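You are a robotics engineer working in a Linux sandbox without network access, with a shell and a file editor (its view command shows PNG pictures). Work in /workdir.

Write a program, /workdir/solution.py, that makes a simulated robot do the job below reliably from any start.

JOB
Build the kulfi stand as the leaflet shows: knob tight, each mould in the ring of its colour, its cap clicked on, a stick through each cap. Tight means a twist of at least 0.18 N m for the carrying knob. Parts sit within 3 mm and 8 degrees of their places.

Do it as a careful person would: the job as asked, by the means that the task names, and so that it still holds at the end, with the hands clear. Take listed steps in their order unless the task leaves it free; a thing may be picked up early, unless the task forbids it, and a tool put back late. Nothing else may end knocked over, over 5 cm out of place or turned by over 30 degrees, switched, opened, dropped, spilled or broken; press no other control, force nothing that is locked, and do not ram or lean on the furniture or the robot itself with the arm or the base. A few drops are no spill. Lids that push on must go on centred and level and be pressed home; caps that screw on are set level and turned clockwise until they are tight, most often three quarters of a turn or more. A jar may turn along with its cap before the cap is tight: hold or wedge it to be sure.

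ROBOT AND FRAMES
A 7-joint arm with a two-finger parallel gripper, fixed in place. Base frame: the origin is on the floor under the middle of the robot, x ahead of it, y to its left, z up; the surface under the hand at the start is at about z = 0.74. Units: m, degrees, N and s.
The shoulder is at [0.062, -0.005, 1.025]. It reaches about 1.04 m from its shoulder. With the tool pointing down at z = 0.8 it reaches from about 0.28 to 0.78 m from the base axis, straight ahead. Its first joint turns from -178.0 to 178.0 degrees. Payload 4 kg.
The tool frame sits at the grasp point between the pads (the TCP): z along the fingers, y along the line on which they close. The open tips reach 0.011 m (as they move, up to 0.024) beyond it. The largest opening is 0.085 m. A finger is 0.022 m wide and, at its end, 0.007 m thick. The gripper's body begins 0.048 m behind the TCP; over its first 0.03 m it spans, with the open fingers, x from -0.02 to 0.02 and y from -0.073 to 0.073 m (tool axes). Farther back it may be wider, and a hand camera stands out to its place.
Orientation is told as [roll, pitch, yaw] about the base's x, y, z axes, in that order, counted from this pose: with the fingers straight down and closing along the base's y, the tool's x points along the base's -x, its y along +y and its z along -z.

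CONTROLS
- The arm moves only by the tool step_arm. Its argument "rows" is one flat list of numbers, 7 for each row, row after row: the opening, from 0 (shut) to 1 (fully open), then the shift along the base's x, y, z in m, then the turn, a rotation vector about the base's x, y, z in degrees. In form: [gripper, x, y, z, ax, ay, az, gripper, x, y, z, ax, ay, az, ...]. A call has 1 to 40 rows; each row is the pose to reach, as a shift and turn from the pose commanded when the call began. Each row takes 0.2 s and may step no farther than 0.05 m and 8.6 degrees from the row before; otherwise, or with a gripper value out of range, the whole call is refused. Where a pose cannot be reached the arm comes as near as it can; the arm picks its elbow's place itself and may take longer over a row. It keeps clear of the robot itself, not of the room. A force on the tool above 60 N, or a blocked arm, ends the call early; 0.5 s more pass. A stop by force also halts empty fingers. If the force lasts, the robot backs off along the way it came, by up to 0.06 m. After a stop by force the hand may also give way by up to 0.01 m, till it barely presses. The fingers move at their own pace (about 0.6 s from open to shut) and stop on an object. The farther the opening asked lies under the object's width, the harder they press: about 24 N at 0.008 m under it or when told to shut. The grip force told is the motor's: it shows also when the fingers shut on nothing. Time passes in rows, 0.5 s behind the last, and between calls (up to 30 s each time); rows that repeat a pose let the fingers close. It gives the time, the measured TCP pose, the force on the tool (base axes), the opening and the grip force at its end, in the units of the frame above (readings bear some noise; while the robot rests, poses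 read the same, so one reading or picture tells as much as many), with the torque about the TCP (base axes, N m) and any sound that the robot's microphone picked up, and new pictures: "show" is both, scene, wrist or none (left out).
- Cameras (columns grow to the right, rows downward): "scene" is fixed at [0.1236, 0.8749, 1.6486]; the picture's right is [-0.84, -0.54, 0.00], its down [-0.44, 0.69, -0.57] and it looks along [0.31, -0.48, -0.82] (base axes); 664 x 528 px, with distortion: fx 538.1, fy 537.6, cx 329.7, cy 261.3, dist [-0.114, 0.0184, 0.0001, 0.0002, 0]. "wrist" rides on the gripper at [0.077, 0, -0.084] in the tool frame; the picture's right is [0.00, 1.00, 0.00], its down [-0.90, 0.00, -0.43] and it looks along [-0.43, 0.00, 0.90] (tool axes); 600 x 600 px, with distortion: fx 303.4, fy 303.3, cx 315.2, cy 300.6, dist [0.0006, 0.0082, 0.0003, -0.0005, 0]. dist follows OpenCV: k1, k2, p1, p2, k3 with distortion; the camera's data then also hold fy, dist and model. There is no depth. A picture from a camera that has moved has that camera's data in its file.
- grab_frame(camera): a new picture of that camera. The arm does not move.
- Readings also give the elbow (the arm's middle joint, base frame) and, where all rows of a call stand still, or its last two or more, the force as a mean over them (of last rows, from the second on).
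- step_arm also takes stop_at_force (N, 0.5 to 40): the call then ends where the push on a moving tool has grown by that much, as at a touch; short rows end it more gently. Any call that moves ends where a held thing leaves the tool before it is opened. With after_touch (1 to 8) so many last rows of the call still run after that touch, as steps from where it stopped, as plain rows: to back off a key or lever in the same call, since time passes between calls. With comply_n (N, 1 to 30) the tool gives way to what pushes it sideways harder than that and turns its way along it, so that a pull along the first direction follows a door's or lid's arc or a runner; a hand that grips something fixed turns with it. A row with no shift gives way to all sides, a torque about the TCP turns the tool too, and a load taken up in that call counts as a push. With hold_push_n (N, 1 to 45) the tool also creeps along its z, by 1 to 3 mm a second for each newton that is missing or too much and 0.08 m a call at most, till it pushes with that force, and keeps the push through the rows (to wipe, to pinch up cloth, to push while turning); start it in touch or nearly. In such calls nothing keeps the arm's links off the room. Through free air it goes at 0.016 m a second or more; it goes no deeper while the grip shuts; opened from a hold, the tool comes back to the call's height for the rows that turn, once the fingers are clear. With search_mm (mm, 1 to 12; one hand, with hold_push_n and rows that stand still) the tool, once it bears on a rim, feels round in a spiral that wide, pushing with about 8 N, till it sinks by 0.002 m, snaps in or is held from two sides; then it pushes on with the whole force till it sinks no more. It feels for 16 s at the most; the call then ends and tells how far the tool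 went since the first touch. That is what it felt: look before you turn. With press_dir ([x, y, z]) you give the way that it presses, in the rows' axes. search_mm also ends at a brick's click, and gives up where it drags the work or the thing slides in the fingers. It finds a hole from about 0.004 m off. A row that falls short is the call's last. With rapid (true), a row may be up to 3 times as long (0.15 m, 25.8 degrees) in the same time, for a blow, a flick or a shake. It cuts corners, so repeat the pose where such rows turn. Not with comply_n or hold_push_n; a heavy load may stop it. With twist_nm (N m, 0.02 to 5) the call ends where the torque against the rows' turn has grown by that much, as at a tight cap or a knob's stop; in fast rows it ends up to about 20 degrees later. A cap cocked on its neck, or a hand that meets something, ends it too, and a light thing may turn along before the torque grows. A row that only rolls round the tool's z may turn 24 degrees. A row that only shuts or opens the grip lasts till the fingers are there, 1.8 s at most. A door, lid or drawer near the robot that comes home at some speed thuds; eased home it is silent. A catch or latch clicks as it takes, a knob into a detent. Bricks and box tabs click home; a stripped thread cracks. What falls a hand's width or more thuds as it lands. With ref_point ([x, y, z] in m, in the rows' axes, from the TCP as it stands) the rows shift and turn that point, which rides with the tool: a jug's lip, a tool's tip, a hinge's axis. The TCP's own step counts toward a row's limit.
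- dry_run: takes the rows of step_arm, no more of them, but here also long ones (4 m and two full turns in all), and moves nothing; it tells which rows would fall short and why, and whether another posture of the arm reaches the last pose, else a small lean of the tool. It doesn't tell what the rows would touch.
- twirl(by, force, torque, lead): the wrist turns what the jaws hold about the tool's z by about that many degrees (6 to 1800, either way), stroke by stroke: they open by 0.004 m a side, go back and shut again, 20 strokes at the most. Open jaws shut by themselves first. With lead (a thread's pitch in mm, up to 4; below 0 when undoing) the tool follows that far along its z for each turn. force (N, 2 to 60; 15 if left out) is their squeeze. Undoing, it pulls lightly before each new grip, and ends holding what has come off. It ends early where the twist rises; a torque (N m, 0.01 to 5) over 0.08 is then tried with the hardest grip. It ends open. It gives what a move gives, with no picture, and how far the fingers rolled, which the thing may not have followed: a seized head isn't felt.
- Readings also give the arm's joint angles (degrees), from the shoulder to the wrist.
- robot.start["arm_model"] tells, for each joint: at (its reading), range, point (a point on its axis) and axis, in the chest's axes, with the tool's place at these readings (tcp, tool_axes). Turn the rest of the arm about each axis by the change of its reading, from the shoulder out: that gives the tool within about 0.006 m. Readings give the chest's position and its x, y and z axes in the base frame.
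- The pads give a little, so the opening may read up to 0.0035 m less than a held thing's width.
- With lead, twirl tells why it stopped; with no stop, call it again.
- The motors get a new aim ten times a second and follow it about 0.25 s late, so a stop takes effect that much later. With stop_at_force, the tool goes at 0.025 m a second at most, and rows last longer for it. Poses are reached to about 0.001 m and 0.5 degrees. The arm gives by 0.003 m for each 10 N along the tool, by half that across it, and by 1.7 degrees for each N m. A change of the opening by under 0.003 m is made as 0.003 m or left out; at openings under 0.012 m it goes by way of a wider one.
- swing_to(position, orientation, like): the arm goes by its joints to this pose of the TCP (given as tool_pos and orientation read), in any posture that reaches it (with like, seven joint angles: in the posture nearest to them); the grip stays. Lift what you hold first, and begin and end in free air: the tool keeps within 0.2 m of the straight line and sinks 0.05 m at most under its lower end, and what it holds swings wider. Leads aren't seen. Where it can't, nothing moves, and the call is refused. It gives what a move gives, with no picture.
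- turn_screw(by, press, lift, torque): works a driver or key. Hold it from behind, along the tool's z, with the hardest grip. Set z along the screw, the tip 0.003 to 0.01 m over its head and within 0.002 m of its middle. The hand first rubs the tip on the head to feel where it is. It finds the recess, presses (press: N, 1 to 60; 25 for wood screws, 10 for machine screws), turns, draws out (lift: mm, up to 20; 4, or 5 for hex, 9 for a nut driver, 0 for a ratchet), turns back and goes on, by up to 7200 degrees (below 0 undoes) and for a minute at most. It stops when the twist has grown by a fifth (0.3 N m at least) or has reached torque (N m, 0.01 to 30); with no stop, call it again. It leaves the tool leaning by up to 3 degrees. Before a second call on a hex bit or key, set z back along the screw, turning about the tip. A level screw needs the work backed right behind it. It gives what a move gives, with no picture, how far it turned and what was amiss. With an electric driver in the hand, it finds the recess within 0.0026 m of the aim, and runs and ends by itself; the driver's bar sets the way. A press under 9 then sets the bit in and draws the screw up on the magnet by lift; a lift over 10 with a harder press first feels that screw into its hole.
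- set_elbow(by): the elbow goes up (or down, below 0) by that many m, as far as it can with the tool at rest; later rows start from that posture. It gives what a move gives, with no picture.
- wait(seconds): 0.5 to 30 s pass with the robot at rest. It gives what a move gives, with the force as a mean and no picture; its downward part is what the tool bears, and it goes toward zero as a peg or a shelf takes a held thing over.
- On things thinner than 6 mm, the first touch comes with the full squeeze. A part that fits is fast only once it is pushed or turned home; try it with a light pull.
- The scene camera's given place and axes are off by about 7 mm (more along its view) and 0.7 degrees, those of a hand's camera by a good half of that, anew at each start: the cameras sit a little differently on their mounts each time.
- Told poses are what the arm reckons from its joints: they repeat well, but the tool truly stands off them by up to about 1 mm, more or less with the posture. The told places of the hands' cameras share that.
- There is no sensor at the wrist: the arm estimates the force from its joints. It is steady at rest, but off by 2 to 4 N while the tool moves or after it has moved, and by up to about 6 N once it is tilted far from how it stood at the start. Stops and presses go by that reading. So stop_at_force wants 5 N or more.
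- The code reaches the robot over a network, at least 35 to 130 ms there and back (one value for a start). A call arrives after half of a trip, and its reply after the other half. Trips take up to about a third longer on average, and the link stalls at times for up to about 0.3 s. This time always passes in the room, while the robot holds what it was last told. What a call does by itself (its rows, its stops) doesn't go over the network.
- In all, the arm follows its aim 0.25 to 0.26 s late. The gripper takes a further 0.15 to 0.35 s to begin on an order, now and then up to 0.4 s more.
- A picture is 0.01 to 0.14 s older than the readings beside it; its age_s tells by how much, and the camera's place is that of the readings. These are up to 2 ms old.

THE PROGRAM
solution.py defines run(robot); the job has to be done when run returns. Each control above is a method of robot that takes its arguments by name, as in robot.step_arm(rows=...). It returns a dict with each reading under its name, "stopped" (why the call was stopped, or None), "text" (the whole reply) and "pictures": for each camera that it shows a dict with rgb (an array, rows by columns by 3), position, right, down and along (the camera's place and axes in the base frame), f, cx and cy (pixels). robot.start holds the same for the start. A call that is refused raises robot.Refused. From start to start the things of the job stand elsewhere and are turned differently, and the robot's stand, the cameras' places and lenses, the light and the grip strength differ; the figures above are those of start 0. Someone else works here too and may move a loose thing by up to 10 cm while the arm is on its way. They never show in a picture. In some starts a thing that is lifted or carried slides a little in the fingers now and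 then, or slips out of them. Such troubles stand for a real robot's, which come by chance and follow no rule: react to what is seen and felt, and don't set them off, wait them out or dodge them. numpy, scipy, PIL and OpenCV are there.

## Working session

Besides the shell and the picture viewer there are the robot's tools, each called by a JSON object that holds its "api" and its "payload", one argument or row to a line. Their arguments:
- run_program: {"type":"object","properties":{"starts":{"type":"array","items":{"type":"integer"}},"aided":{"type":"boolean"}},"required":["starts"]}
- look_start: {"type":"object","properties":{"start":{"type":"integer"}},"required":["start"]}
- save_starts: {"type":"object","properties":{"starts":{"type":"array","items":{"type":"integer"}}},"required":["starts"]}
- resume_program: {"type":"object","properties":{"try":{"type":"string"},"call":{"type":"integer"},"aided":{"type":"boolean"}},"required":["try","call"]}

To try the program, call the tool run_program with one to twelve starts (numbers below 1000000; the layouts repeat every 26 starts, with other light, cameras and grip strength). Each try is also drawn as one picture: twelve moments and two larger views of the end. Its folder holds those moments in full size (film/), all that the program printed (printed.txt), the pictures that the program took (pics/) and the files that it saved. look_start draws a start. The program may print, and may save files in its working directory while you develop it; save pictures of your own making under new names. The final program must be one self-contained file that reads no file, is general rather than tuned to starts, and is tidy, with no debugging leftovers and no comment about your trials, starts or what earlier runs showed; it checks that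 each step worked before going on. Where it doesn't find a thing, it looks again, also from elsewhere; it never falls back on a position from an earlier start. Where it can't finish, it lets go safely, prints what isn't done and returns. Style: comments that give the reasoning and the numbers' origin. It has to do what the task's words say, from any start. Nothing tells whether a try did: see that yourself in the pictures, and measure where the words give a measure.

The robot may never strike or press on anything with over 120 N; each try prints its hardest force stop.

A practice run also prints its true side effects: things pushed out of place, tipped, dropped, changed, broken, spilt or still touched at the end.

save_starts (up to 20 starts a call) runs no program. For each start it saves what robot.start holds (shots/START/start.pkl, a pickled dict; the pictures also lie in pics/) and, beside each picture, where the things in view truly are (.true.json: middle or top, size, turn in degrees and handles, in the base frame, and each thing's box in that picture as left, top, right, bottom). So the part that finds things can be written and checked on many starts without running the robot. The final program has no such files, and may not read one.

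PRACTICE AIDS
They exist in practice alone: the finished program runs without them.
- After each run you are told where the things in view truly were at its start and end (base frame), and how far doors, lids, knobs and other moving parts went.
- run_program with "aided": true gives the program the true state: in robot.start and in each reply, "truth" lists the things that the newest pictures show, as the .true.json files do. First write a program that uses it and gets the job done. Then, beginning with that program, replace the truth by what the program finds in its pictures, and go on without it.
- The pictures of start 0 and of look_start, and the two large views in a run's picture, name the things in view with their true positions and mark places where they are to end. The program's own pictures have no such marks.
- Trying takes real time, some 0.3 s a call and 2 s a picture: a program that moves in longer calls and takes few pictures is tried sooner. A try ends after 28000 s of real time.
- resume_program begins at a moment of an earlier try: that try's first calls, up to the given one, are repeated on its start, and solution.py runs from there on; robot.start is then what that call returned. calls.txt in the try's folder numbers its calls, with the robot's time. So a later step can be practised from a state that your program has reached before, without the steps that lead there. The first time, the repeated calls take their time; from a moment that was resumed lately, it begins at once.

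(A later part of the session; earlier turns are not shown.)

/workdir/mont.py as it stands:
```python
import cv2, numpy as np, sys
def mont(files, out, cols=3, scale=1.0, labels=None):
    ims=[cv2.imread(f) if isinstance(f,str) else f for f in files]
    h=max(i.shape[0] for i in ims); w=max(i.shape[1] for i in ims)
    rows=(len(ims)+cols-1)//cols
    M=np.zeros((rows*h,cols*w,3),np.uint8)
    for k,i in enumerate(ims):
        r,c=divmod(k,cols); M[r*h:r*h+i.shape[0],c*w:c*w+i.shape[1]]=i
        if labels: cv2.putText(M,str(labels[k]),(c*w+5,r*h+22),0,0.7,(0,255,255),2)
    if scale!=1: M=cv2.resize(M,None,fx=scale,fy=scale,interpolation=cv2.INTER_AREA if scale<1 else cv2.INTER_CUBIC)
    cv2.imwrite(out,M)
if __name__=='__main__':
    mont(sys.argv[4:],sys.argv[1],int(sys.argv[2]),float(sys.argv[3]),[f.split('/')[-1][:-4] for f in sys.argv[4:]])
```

View /workdir/v/sc0.png

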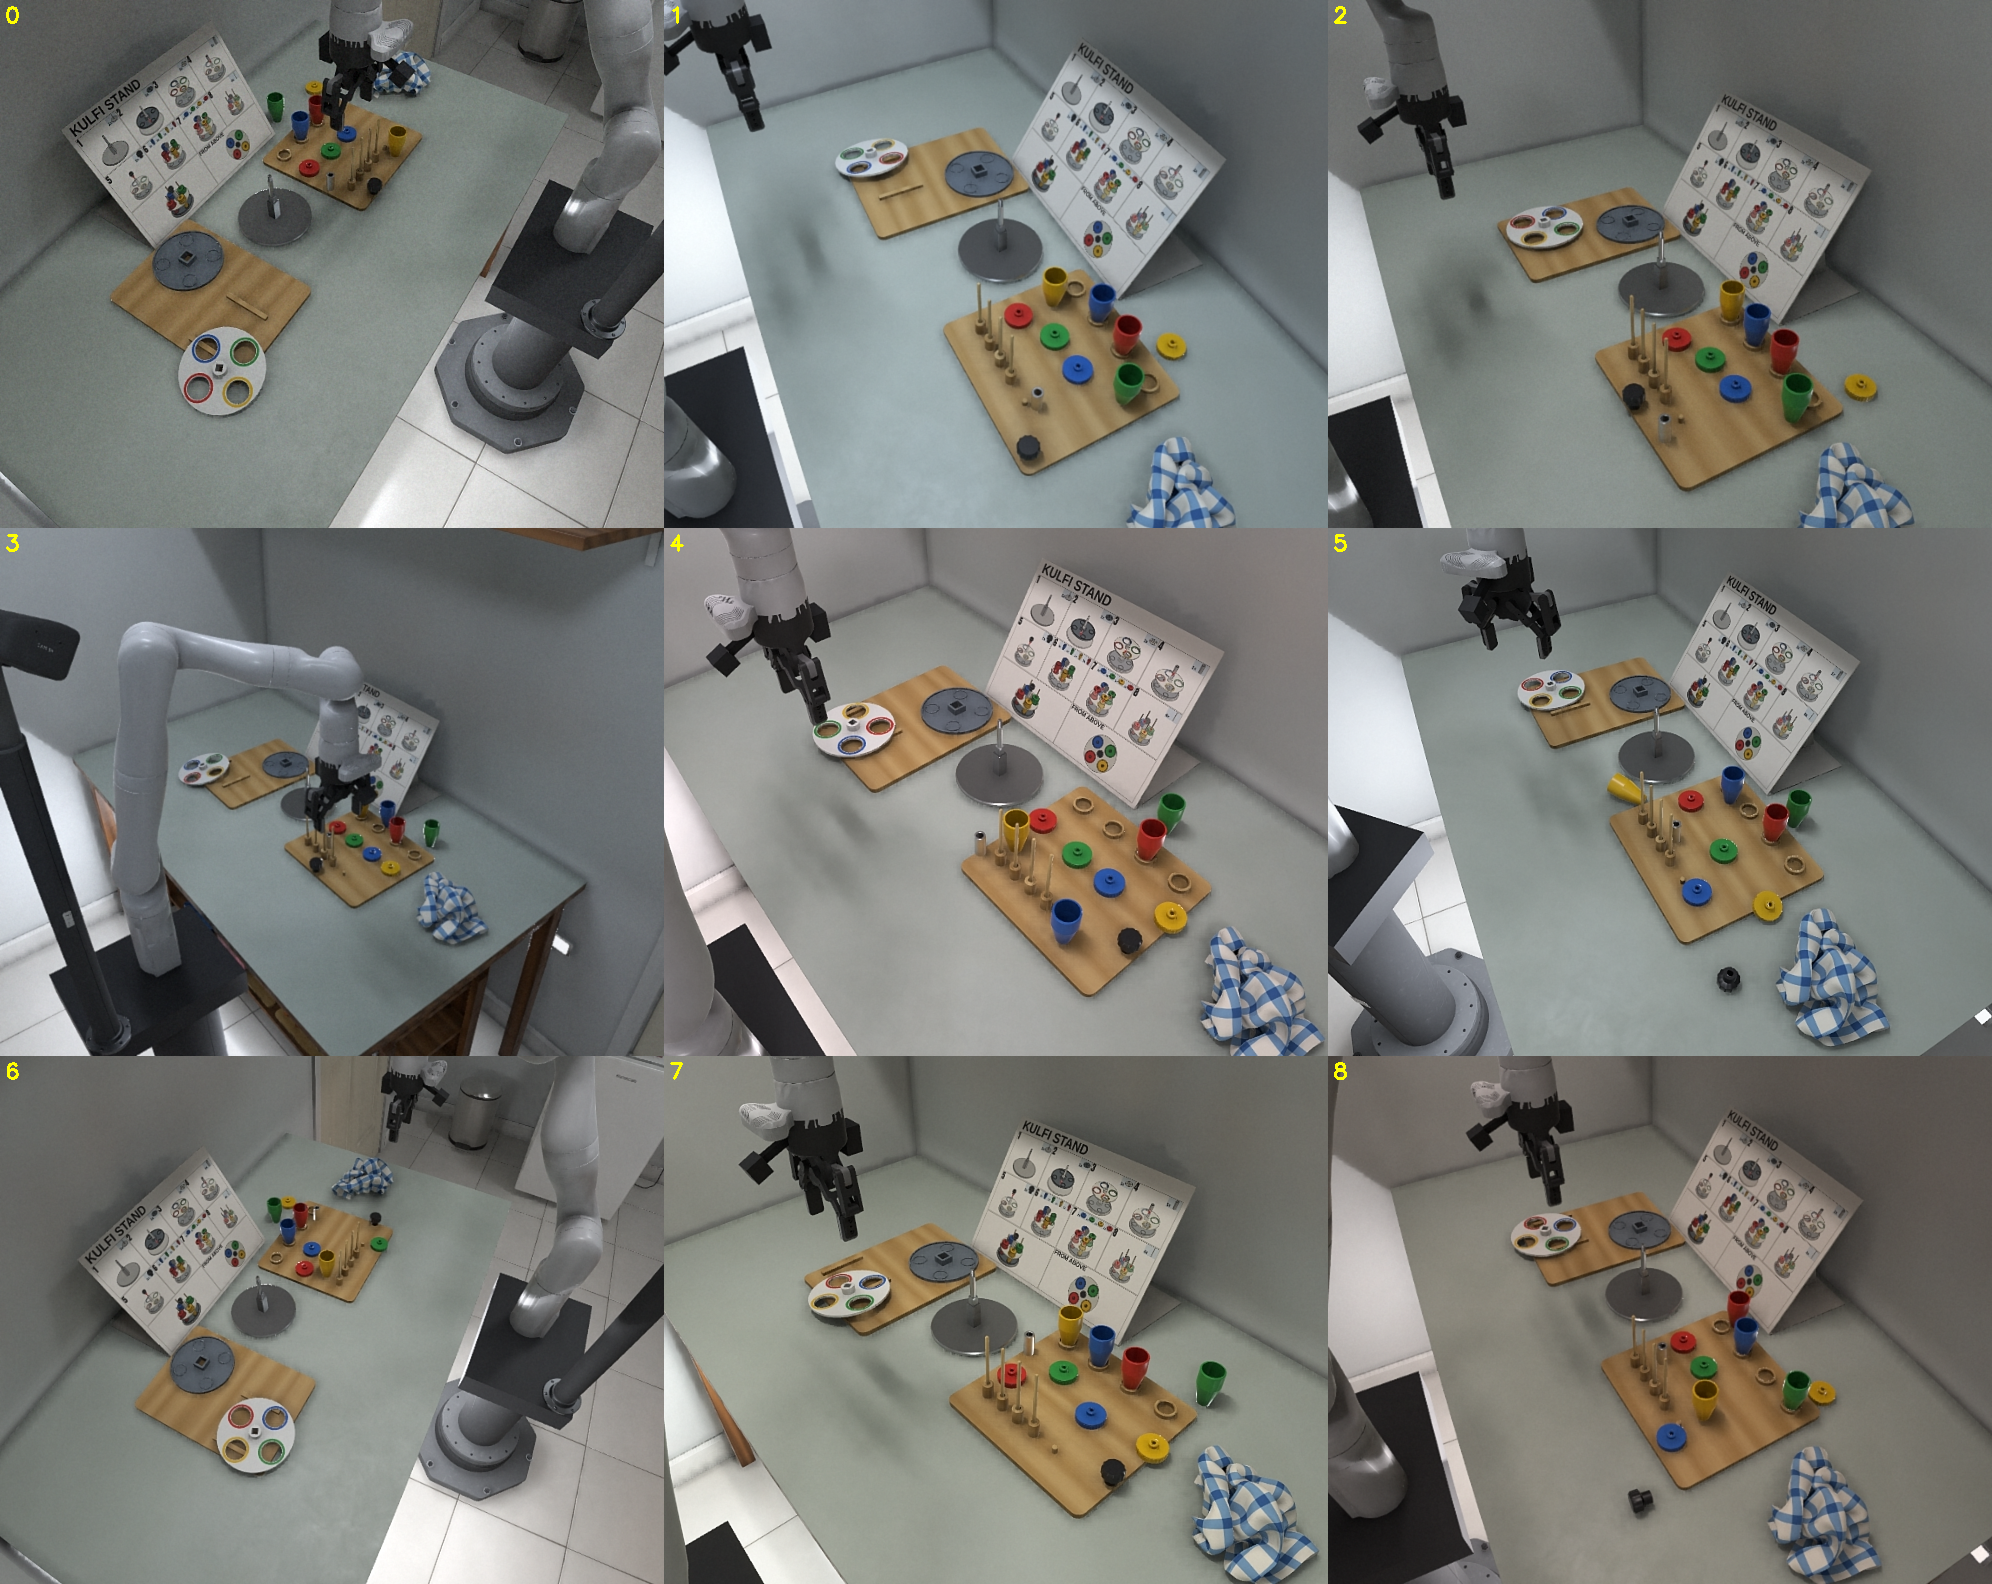

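View /workdir/v/sc9.png

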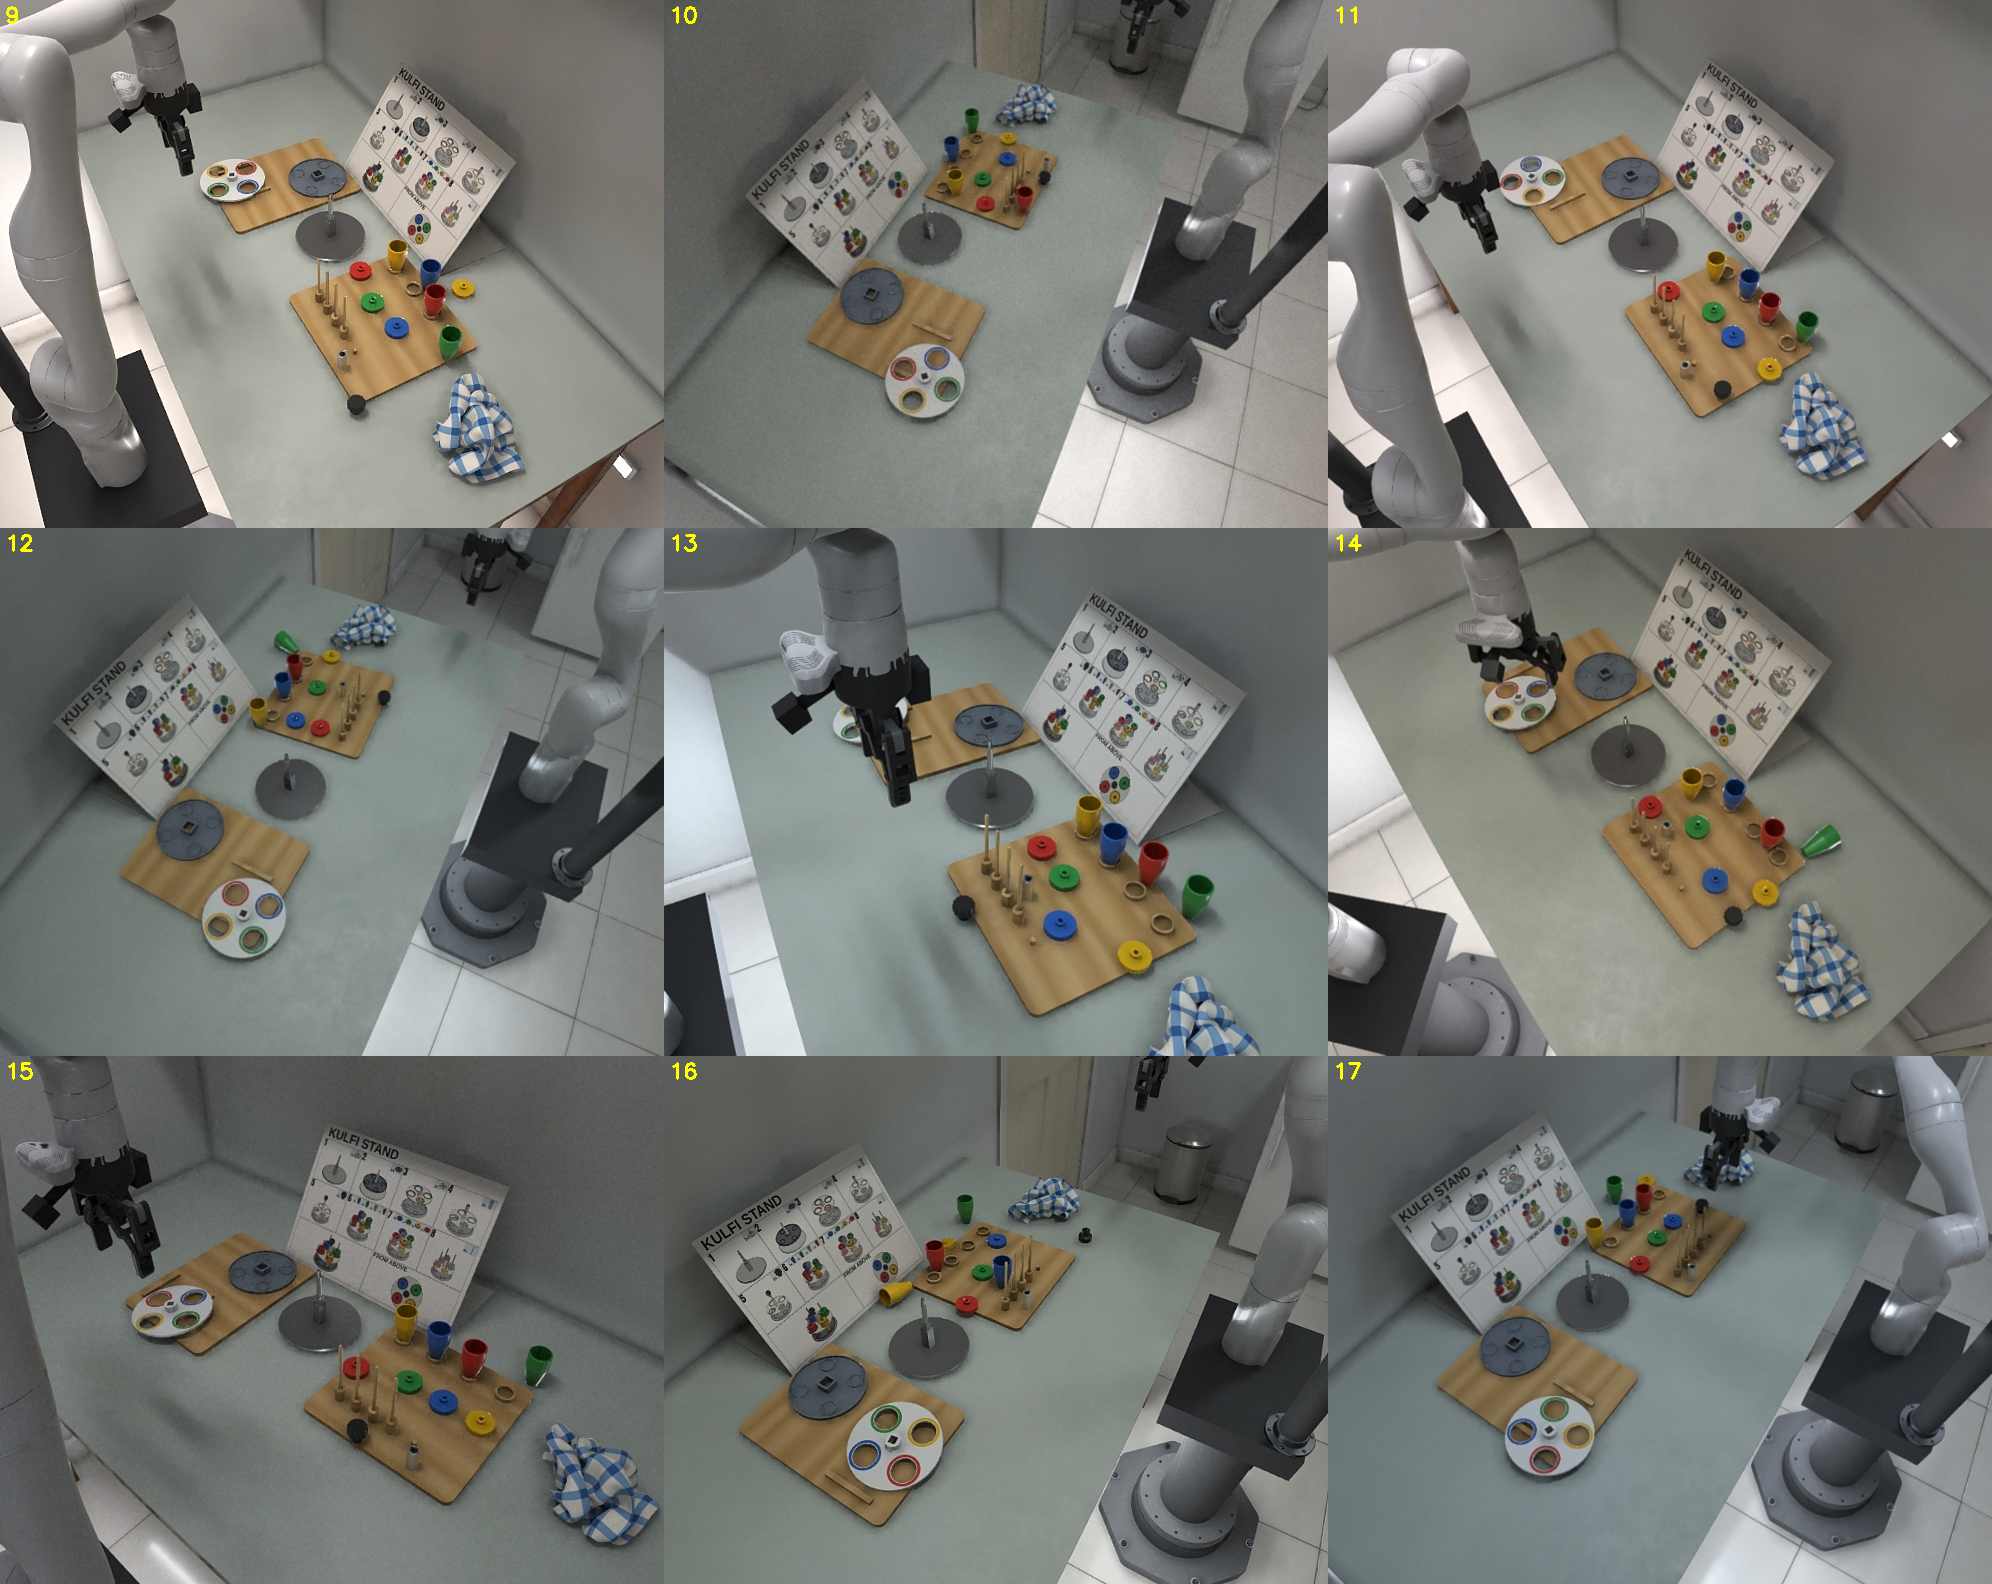

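View /workdir/v/sc18.png

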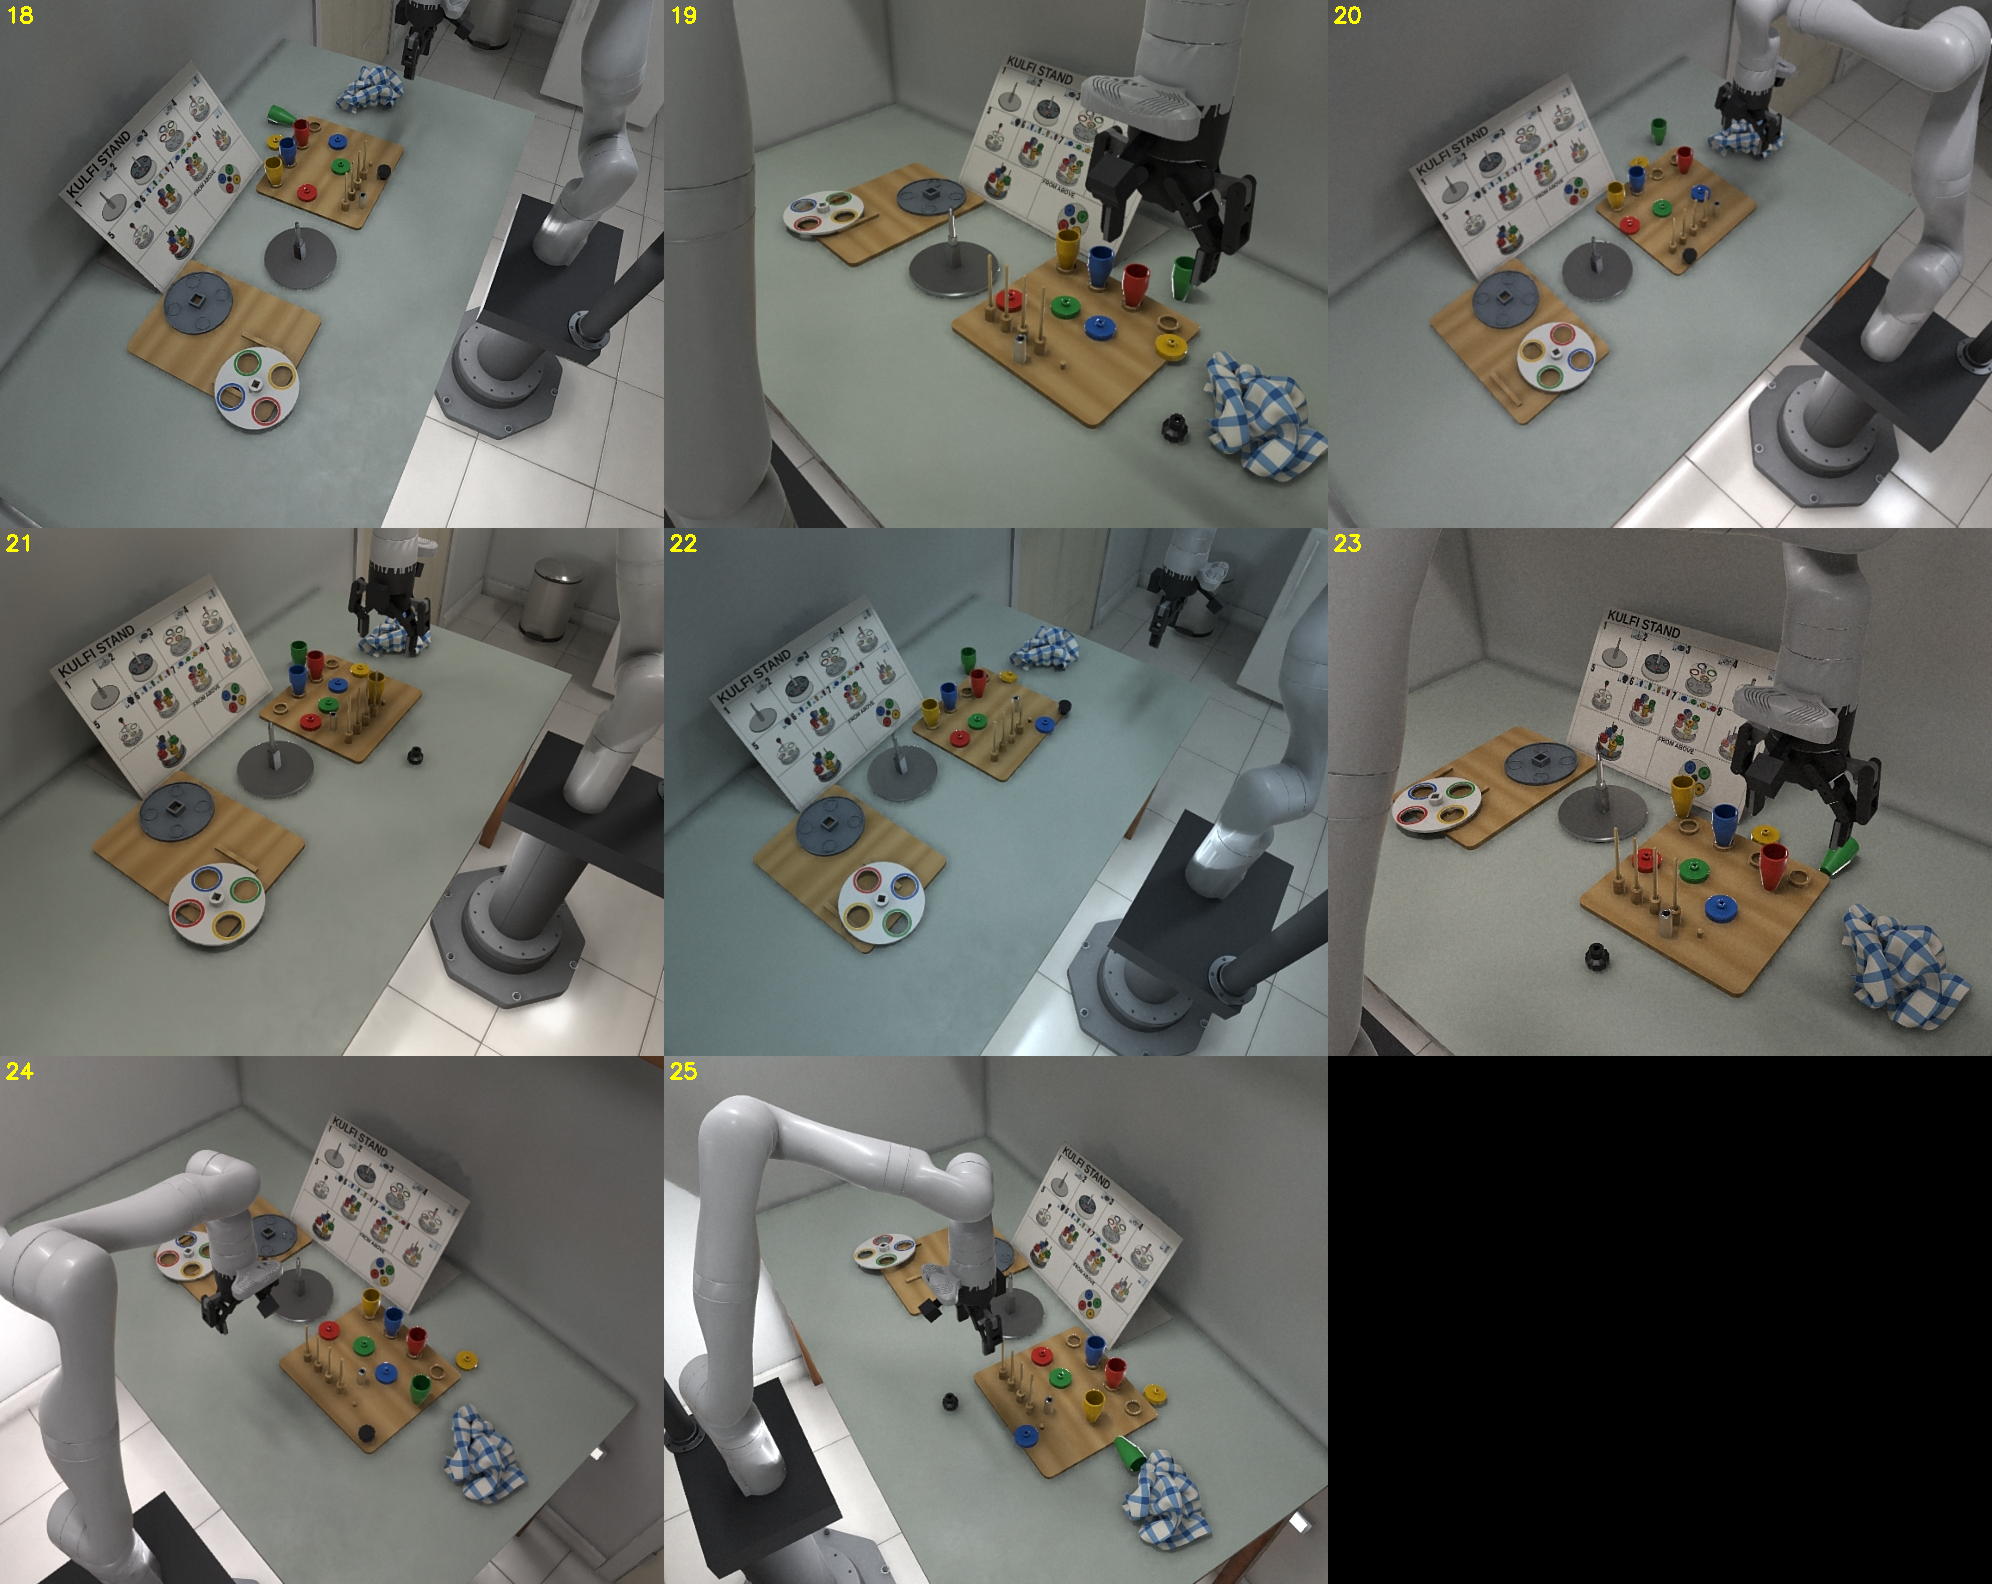

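```bash
cd /workdir; python3 -c "
import json,pickle,numpy as np
for i in range(26):
    seen={}
    for c in ('scene','wrist'):
        for t in json.load(open(f'shots/{i}/pics/000_{c}.true.json'))['things']:
            seen[(t['name'],tuple(t['centre']))]=t
    T=list(seen.values())
    g=lambda n:[t for t in T if t['name']==n]
    s=g('kulfi stand')[0];d=g('drip dish')[0];h=g('holder plate')
    print(i,len(T),'stand',s['centre'][:2],s['yaw'],'dish',d['centre'],d['yaw'],'r%.2f'%np.hypot(*d['centre'][:2]),'plate',[(x['centre'],x['yaw'],x['tilt']) for x in h],'stick',g('bamboo stick')[0]['yaw'])
    print('      ',[(t['name'],t['tilt'],t['centre'][2]) for t in T if t['tilt']>0 and t['name']!='holder plate'], 'maxr %.2f'%max(np.hypot(*t['centre'][:2]) for t in T if t['size'][0]<0.1))
print(set((t['name'],tuple(t['size'])) for t in T))
"
```

```text
0 16 stand [0.628, 0.313] -90.0 dish [0.705, 0.505, 0.759] -90.0 r0.87 plate [([0.493, 0.656, 0.765], -154.0, 11)] stick -90.0
       [] maxr 0.82
1 16 stand [0.646, 0.208] -89.0 dish [0.703, 0.415, 0.759] -91.0 r0.82 plate [([0.518, 0.573, 0.764], 87.0, 11)] stick -90.0
       [] maxr 0.80
2 16 stand [0.657, 0.247] -87.0 dish [0.702, 0.465, 0.759] -89.0 r0.84 plate [([0.534, 0.533, 0.767], -89.0, 0)] stick -90.0
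       [] maxr 0.81
3 16 stand [0.306, -0.593] -5.0 dish [0.505, -0.655, 0.759] -180.0 r0.83 plate [([0.639, -0.438, 0.766], -117.0, 10)] stick 180.0
       [] maxr 0.74
4 16 stand [0.66, 0.215] -90.0 dish [0.705, 0.405, 0.759] -90.0 r0.81 plate [([0.511, 0.481, 0.767], 101.0, 0)] stick -90.0
       [] maxr 0.79
5 16 stand [0.491, -0.477] -135.0 dish [0.682, -0.374, 0.759] -135.0 r0.78 plate [([0.626, -0.169, 0.767], -137.0, 0)] stick -135.0
       [('yellow mould', 78, 0.758), ('carrying knob', 180, 0.756), ('yellow mould cap', 23, 0.758)] maxr 0.87
6 16 stand [0.662, 0.263] -4.0 dish [0.706, 0.459, 0.759] -91.0 r0.84 plate [([0.51, 0.548, 0.767], 114.0, 0)] stick -90.0
       [] maxr 0.81
7 16 stand [0.676, 0.31] -89.0 dish [0.755, 0.505, 0.759] -90.0 r0.91 plate [([0.546, 0.534, 0.767], -140.0, 5)] stick -90.0
       [] maxr 0.84
8 16 stand [0.621, 0.211] -92.0 dish [0.705, 0.405, 0.759] -90.0 r0.81 plate [([0.503, 0.48, 0.767], -124.0, 0)] stick -88.0
       [('carrying knob', 90, 0.757)] maxr 0.80
9 16 stand [0.641, 0.317] -88.0 dish [0.705, 0.505, 0.759] -90.0 r0.87 plate [([0.512, 0.59, 0.767], 161.0, 0)] stick -90.0
       [] maxr 0.81
10 16 stand [0.67, 0.26] -90.0 dish [0.706, 0.464, 0.759] -90.0 r0.84 plate [([0.498, 0.586, 0.767], 135.0, 6)] stick -90.0
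       [] maxr 0.75
11 16 stand [0.668, 0.367] -90.0 dish [0.757, 0.557, 0.759] -90.0 r0.94 plate [([0.55, 0.682, 0.767], -69.0, 6)] stick -93.0
       [] maxr 0.79
12 16 stand [0.566, 0.263] 87.0 dish [0.705, 0.455, 0.759] -90.0 r0.84 plate [([0.499, 0.564, 0.766], 97.0, 5)] stick -85.0
       [('green mould', 77, 0.758)] maxr 0.81
13 16 stand [0.664, 0.216] -96.0 dish [0.755, 0.405, 0.759] -90.0 r0.86 plate [([0.54, 0.535, 0.766], 164.0, 10)] stick -90.0
       [] maxr 0.84
14 16 stand [0.554, -0.398] -136.0 dish [0.758, -0.308, 0.759] -135.0 r0.82 plate [([0.651, -0.134, 0.766], -172.0, 5)] stick -135.0
       [('green mould', 77, 0.758)] maxr 0.89
15 16 stand [0.705, 0.262] -92.0 dish [0.742, 0.455, 0.759] -90.0 r0.87 plate [([0.535, 0.497, 0.766], -141.0, 5)] stick -90.0
       [] maxr 0.84
16 16 stand [0.608, 0.323] 177.0 dish [0.705, 0.505, 0.759] -90.0 r0.87 plate [([0.52, 0.539, 0.767], -81.0, 5)] stick -90.0
       [('yellow mould', 77, 0.758), ('carrying knob', 180, 0.756), ('yellow mould cap', 19, 0.757)] maxr 0.79
17 16 stand [0.648, 0.27] -90.0 dish [0.705, 0.455, 0.759] -90.0 r0.84 plate [([0.518, 0.567, 0.766], -105.0, 5)] stick -90.0
       [] maxr 0.80
18 16 stand [0.565, 0.268] 176.0 dish [0.705, 0.463, 0.759] -90.0 r0.84 plate [([0.501, 0.568, 0.767], -86.0, 0)] stick -90.0
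       [('green mould', 77, 0.758)] maxr 0.81
19 16 stand [0.583, 0.304] -96.0 dish [0.707, 0.515, 0.759] -91.0 r0.87 plate [([0.509, 0.614, 0.767], -24.0, 0)] stick -90.0
       [('carrying knob', 180, 0.756)] maxr 0.80
20 16 stand [0.362, -0.567] -175.0 dish [0.556, -0.651, 0.759] 179.0 r0.86 plate [([0.568, -0.466, 0.767], -11.0, 5)] stick 180.0
       [('yellow mould cap', 14, 0.755)] maxr 0.75
21 16 stand [0.354, -0.565] 174.0 dish [0.556, -0.649, 0.759] -179.0 r0.85 plate [([0.66, -0.447, 0.766], 108.0, 5)] stick 180.0
       [('carrying knob', 180, 0.756)] maxr 0.73
22 16 stand [0.73, 0.157] -88.0 dish [0.755, 0.355, 0.759] -90.0 r0.83 plate [([0.546, 0.418, 0.767], 119.0, 9)] stick -90.0
       [('yellow mould cap', 24, 0.759)] maxr 0.85
23 16 stand [0.667, 0.211] -91.0 dish [0.705, 0.405, 0.759] -90.0 r0.81 plate [([0.491, 0.455, 0.767], -50.0, 0)] stick -90.0
       [('green mould', 77, 0.758), ('carrying knob', 180, 0.756)] maxr 0.81
24 16 stand [0.36, -0.635] 180.0 dish [0.554, -0.694, 0.759] -178.0 r0.89 plate [([0.623, -0.503, 0.767], -161.0, 0)] stick 180.0
       [] maxr 0.79
25 16 stand [0.694, 0.113] -87.0 dish [0.743, 0.306, 0.759] -90.0 r0.80 plate [([0.529, 0.455, 0.765], -153.0, 11)] stick -90.0
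       [('green mould', 78, 0.758), ('carrying knob', 180, 0.756), ('yellow mould cap', 13, 0.755)] maxr 0.87
{('kulfi stand', (0.16, 0.16, 0.133)), ('bamboo stick', (0.006, 0.006, 0.125)), ('green mould cap', (0.048, 0.048, 0.02)), ('yellow mould', (0.041, 0.041, 0.072)), ('green mould', (0.041, 0.041, 0.072)), ('carrying knob', (0.034, 0.034, 0.032)), ('red mould', (0.041, 0.041, 0.072)), ('yellow mould cap', (0.048, 0.048, 0.02)), ('blue mould', (0.041, 0.041, 0.072)), ('drip dish', (0.146, 0.146, 0.018)), ('red mould cap', (0.048, 0.048, 0.02)), ('holder plate', (0.16, 0.16, 0.019)), ('spacer tube', (0.018, 0.018, 0.043))}
```

```bash
cd /workdir; cat > base0.py <<'E'
import numpy as np, cv2, pickle
from scipy.spatial.transform import Rotation as Rot
R0=np.diag([-1.,1,-1])
def ori(r,p,y): return Rot.from_euler('xyz',[r,p,y],degrees=True).as_matrix()@R0
class Arm:
    def __init__(s,robot):
        s.r=robot; s.last=robot.start; s.sync(); s.g=min(1,s.last['width']/0.085); s.shots=[]
    def sync(s):
        s.p=np.array(s.last['tool_pos'],float); s.R=ori(*s.last['orientation'])
    def go(s,p=None,R=None,w=None,step=0.04,turn=8,hold=0,quiet=False,**kw):
        p=s.p if p is None else np.array(p,float); R=s.R if R is None else R
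        if w is not None: s.g=float(np.clip(w/0.085,0,1))
        while True:
            d=p-s.p; rv=Rot.from_matrix(R@s.R.T).as_rotvec(degrees=True)
            n=max(1,int(np.ceil(max(np.linalg.norm(d)/step,np.linalg.norm(rv)/turn)-1e-9)))
            m=min(n,40-hold); rows=[]
            for i in list(range(1,m+1))+[m]*hold: rows+=[s.g,*(d*i/n),*(rv*i/n)]
            s.last=s.r.step_arm(rows=[float(x) for x in rows],**kw)
            s.p=s.p+d*m/n; s.R=Rot.from_rotvec(rv*m/n,degrees=True).as_matrix()@s.R
            if not quiet: s.say()
            if s.last['stopped'] or 'hold_push_n' in kw or 'comply_n' in kw: s.sync(); break
            if m==n: break
        return s.last
    def say(s):
        L=s.last
        extra=[l for l in L['text'].split('\n') if l.split(':')[0] not in ('time','tool_pos','orientation','force','ft_torque','width','gripper_force','joint angles','elbow','chest position','chest axes','truth')]
        print(L['time'],'cmd',s.p.round(4),'at',L['tool_pos'],L['orientation'],'F',L['force'],'T',L['ft_torque'],'w',L['width'],L['gripper_force'],'q',L['joint angles'],extra)
    def pic(s,cam='wrist'):
        r=s.r.grab_frame(camera=cam); P=r['pictures'][cam]
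        P=dict(P); P['tool_pos']=s.last['tool_pos']; P['orientation']=s.last['orientation']; P['width']=s.last['width']; P['truth']=r.get('truth')
        s.shots.append(P); pickle.dump(s.shots,open('shots.pkl','wb')); return P
    def view(s,target,R,dist,**kw):
        # camera on the tool-z line through target
        cam=np.array(target)-R[:,2]*dist
        s.go(cam-R@np.array([0.077,0,-0.084]),R,**kw); return s.pic()
E
cat base0.py > solution.py; cat >> solution.py <<'E'
def run(robot):
    a=Arm(robot)
    print([x for x in dir(robot) if not x.startswith('_')])
    R=ori(0,-40,0)
    a.view([0.88,0.32,0.86],R,0.36)
    for z,x in ((0.92,0.92),(0.82,0.85)):
        for y in (0.47,0.37,0.27,0.17):
            a.view([x,y,z],R,0.2)
    a.go([0.6,0.3,1.05],ori(0,0,0))
    print(robot.grab_frame(camera='scene')['text'])
E
```

```text
(no output)
```

{"api": "run_program", "payload": {
  "starts": [0],
  "aided": true
}}

```text
start 0: the program ran to its end; ended at 21 s after 20 calls; force stops 0; side effects: none; picture: runs/004_start0/film.png
truly, at the start (base frame, m): kulfi stand middle [0.628, 0.313, 0.806], turned -90.0 degrees; drip dish middle [0.705, 0.505, 0.759], turned -90.0 degrees; holder plate middle [0.493, 0.656, 0.765], turned -154.0 degrees; spacer tube middle [0.57, 0.181, 0.771], turned -17.0 degrees; red mould middle [0.715, 0.017, 0.786], turned -90.0 degrees; bamboo stick middle [0.53, 0.157, 0.812], turned -90.0 degrees; yellow mould middle [0.501, 0.008, 0.786], turned -6.0 degrees; bamboo stick middle [0.53, 0.122, 0.812], turned -90.0 degrees; green mould middle [0.814, 0.052, 0.776], turned -56.0 degrees; bamboo stick middle [0.53, 0.087, 0.812], turned -90.0 degrees; blue mould middle [0.715, 0.087, 0.786], turned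 -90.0 degrees; bamboo stick middle [0.53, 0.052, 0.812], turned -90.0 degrees; carrying knob middle [0.483, 0.138, 0.766], turned -63.0 degrees; red mould cap middle [0.641, 0.161, 0.76], turned -94.0 degrees; yellow mould cap middle [0.802, -0.099, 0.75], turned -114.0 degrees; green mould cap middle [0.63, 0.087, 0.76], turned -90.0 degrees
truly, at the end (base frame, m): kulfi stand middle [0.628, 0.313, 0.806], turned -90.0 degrees; drip dish middle [0.705, 0.505, 0.759], turned -90.0 degrees; holder plate middle [0.493, 0.656, 0.765], turned -154.0 degrees; spacer tube middle [0.57, 0.181, 0.771], turned -17.0 degrees; red mould middle [0.715, 0.017, 0.786], turned -90.0 degrees; bamboo stick middle [0.53, 0.157, 0.812], turned -90.0 degrees; yellow mould middle [0.501, 0.008, 0.786], turned -6.0 degrees; bamboo stick middle [0.53, 0.122, 0.812], turned -90.0 degrees; green mould middle [0.814, 0.052, 0.776], turned -56.0 degrees; bamboo stick middle [0.53, 0.087, 0.812], turned -90.0 degrees; blue mould middle [0.715, 0.087, 0.786], turned -90.0 degrees; bamboo stick middle [0.53, 0.052, 0.812], turned -90.0 degrees; carrying knob middle [0.483, 0.138, 0.766], turned -63.0 degrees; red mould cap middle [0.641, 0.161, 0.76], turned -94.0 degrees; yellow mould cap middle [0.802, -0.099, 0.75], turned -114.0 degrees; green mould cap middle [0.63, 0.087, 0.76], turned -90.0 degrees
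 0.3203, 1.1211] [0.1, -39.6, -0.2] F [-0.7, 2.2, 0.1] T [-0.06, -0.15, 0.02] w 0.0853 0.0 q [27.6, 43.3, -13.4, 42.7, 34.4, 63.6, 138.2] ["joints allow a turn about the tool's z of: [340.0, -40.0]"]
4.1 cmd [0.9044 0.47   1.0584] at [0.8123, 0.373, 1.0978] [-0.1, -40.2, 0.0] F [-0.2, 1.3, -0.1] T [0.09, 0.06, 0.13] w 0.0853 0.0 q [33.8, 64.5, -12.4, 1.9, 34.0, 79.5, 148.4] ['out of reach, approached as far as the arm can: row 3 (row 3: joint 4 at its end (1 is at the shoulder); short by 0.031 m and 0.0 degrees)', "joints allow a turn about the tool's z of: [320.0, -20.0]"]
5.9 cmd [0.9044 0.37   1.0584] at [0.8121, 0.273, 1.0976] [-0.1, -40.3, 0.0] F [2.0, 3.2, 0.4] T [-0.18, 0.34, -0.08] w 0.0853 0.0 q [21.4, 46.8, -14.6, 40.7, 33.4, 59.5, 143.4] ["joints allow a turn about the tool's z of: [340.0, -30.0]"]
8.0 cmd [0.9044 0.27   1.0584] at [0.8127, 0.1737, 1.0979] [-0.1, -40.2, 0.0] F [0.3, 2.0, 1.2] T [-0.1, 0.14, -0.05] w 0.0853 0.1 q [9.9, 40.4, -17.5, 53.4, 30.9, 51.6, 148.8] ["joints allow a turn about the tool's z of: [360.0, -30.0]"]
10.1 cmd [0.9044 0.17   1.0584] at [0.8127, 0.0738, 1.0975] [-0.1, -40.2, 0.0] F [1.0, 2.5, 0.1] T [-0.07, 0.17, 0.01] w 0.0853 0.1 q [-2.7, 37.4, -21.7, 59.8, 27.2, 46.7, 157.8] ["joints allow a turn about the tool's z of: [360.0, -20.0]"]
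12.7 cmd [0.8344 0.47   0.9584] at [0.7422, 0.3734, 0.9976] [-0.2, -40.3, -0.1] F [0.6, 1.7, 0.5] T [0.0, 0.11, 0.06] w 0.0853 0.2 q [34.7, 47.1, -7.0, 57.6, 39.9, 48.6, 122.0] ["joints allow a turn about the tool's z of: [350.0, -60.0]"]
14.0 cmd [0.8344 0.37   0.9584] at [0.7415, 0.2751, 0.9978] [0.1, -40.3, 0.1] F [-0.6, 2.3, 0.3] T [-0.04, 0.06, 0.0] w 0.0853 0.0 q [25.2, 39.1, -8.1, 73.3, 40.6, 38.1, 124.4] ["joints allow a turn about the tool's z of: [360.0, -60.0]"]
15.4 cmd [0.8344 0.27   0.9584] at [0.7427, 0.174, 0.998] [0.1, -40.3, 0.0] F [0.2, 2.4, 1.2] T [-0.08, 0.12, -0.05] w 0.0853 0.1 q [13.1, 34.1, -10.8, 83.0, 39.7, 30.1, 131.1] ["joints allow a turn about the tool's z of: [360.0, -60.0]"]
17.5 cmd [0.8344 0.17   0.9584] at [0.7427, 0.0736, 0.9978] [-0.1, -40.2, 0.0] F [1.0, 3.1, 1.6] T [-0.21, 0.28, -0.03] w 0.0853 0.0 q [-2.0, 31.9, -16.8, 88.1, 36.9, 25.0, 142.1] ["joints allow a turn about the tool's z of: [360.0, -50.0]"]
20.6 cmd [0.6  0.3  1.05] at [0.5084, 0.2034, 1.0895] [0.1, -0.4, 0.3] F [0.6, 1.4, -0.6] T [-0.07, 0.17, -0.04] w 0.0853 0.0 q [7.5, 27.6, -30.0, 66.0, 13.6, 89.3, 145.6] ["joints allow a turn about the tool's z of: [360.0, -60.0]"]
taken
```

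```bash
cd /workdir; ls runs/004_start0 runs/004_start0/pics; head -c 700 runs/004_start0/printed.txt; cat runs/004_start0/calls.txt | head -5;  f=(runs/004_start0/pics/*wrist.png); python3 mont.py v/a.png 2 1.6 ${f[1]} ${f[2]} ${f[3]} ${f[4]}
```

```text
runs/004_start0:
calls.txt
film
film.png
pics
printed.txt
shots.pkl
solution.py

runs/004_start0/pics:
000_scene.json
000_scene.png
000_wrist.json
000_wrist.png
002_wrist.json
002_wrist.png
004_wrist.json
004_wrist.png
007_wrist.json
007_wrist.png
009_wrist.json
009_wrist.png
011_wrist.json
011_wrist.png
014_wrist.json
014_wrist.png
016_wrist.json
016_wrist.png
018_wrist.json
018_wrist.png
020_wrist.json
020_wrist.png
023_scene.json
023_scene.png
['Refused', 'start']
2.2 cmd [0.7616 0.32   1.1209] at [0.7615, 0.3203, 1.1211] [0.1, -39.6, -0.2] F [-0.7, 2.2, 0.1] T [-0.06, -0.15, 0.02] w 0.0853 0.0 q [27.6, 43.3, -13.4, 42.7, 34.4, 63.6, 138.2] ["joints allow a turn about the tool's z of: [340.0, -40.0]"]
4.1 cmd [0.9044 0.47   1.0584] at [0.8123, 0.373, 1.0978] [-0.1, -40.2, 0.0] F [-0.2, 1.3, -0.1] T [0.09, 0.06, 0.13] w 0.0853 0.0 q [33.8, 64.5, -12.4, 1.9, 34.0, 79.5, 148.4] ['out of reach, approached as far as the arm can: row 3 (row 3: joint 4 at its end (1 is at the shoulder); short by 0.031 m and 0.0 degrees)', "joints allow a turn about the tool's z of: [320.0, -20.0]"]
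5.9 cmd [0.9044 0.37   1.0584] at [0.8121, 0.273, 1.09761 2.2 s step_arm
2 2.3 s grab_frame
3 4.1 s step_arm
4 4.2 s grab_frame
5 5.9 s step_arm
```

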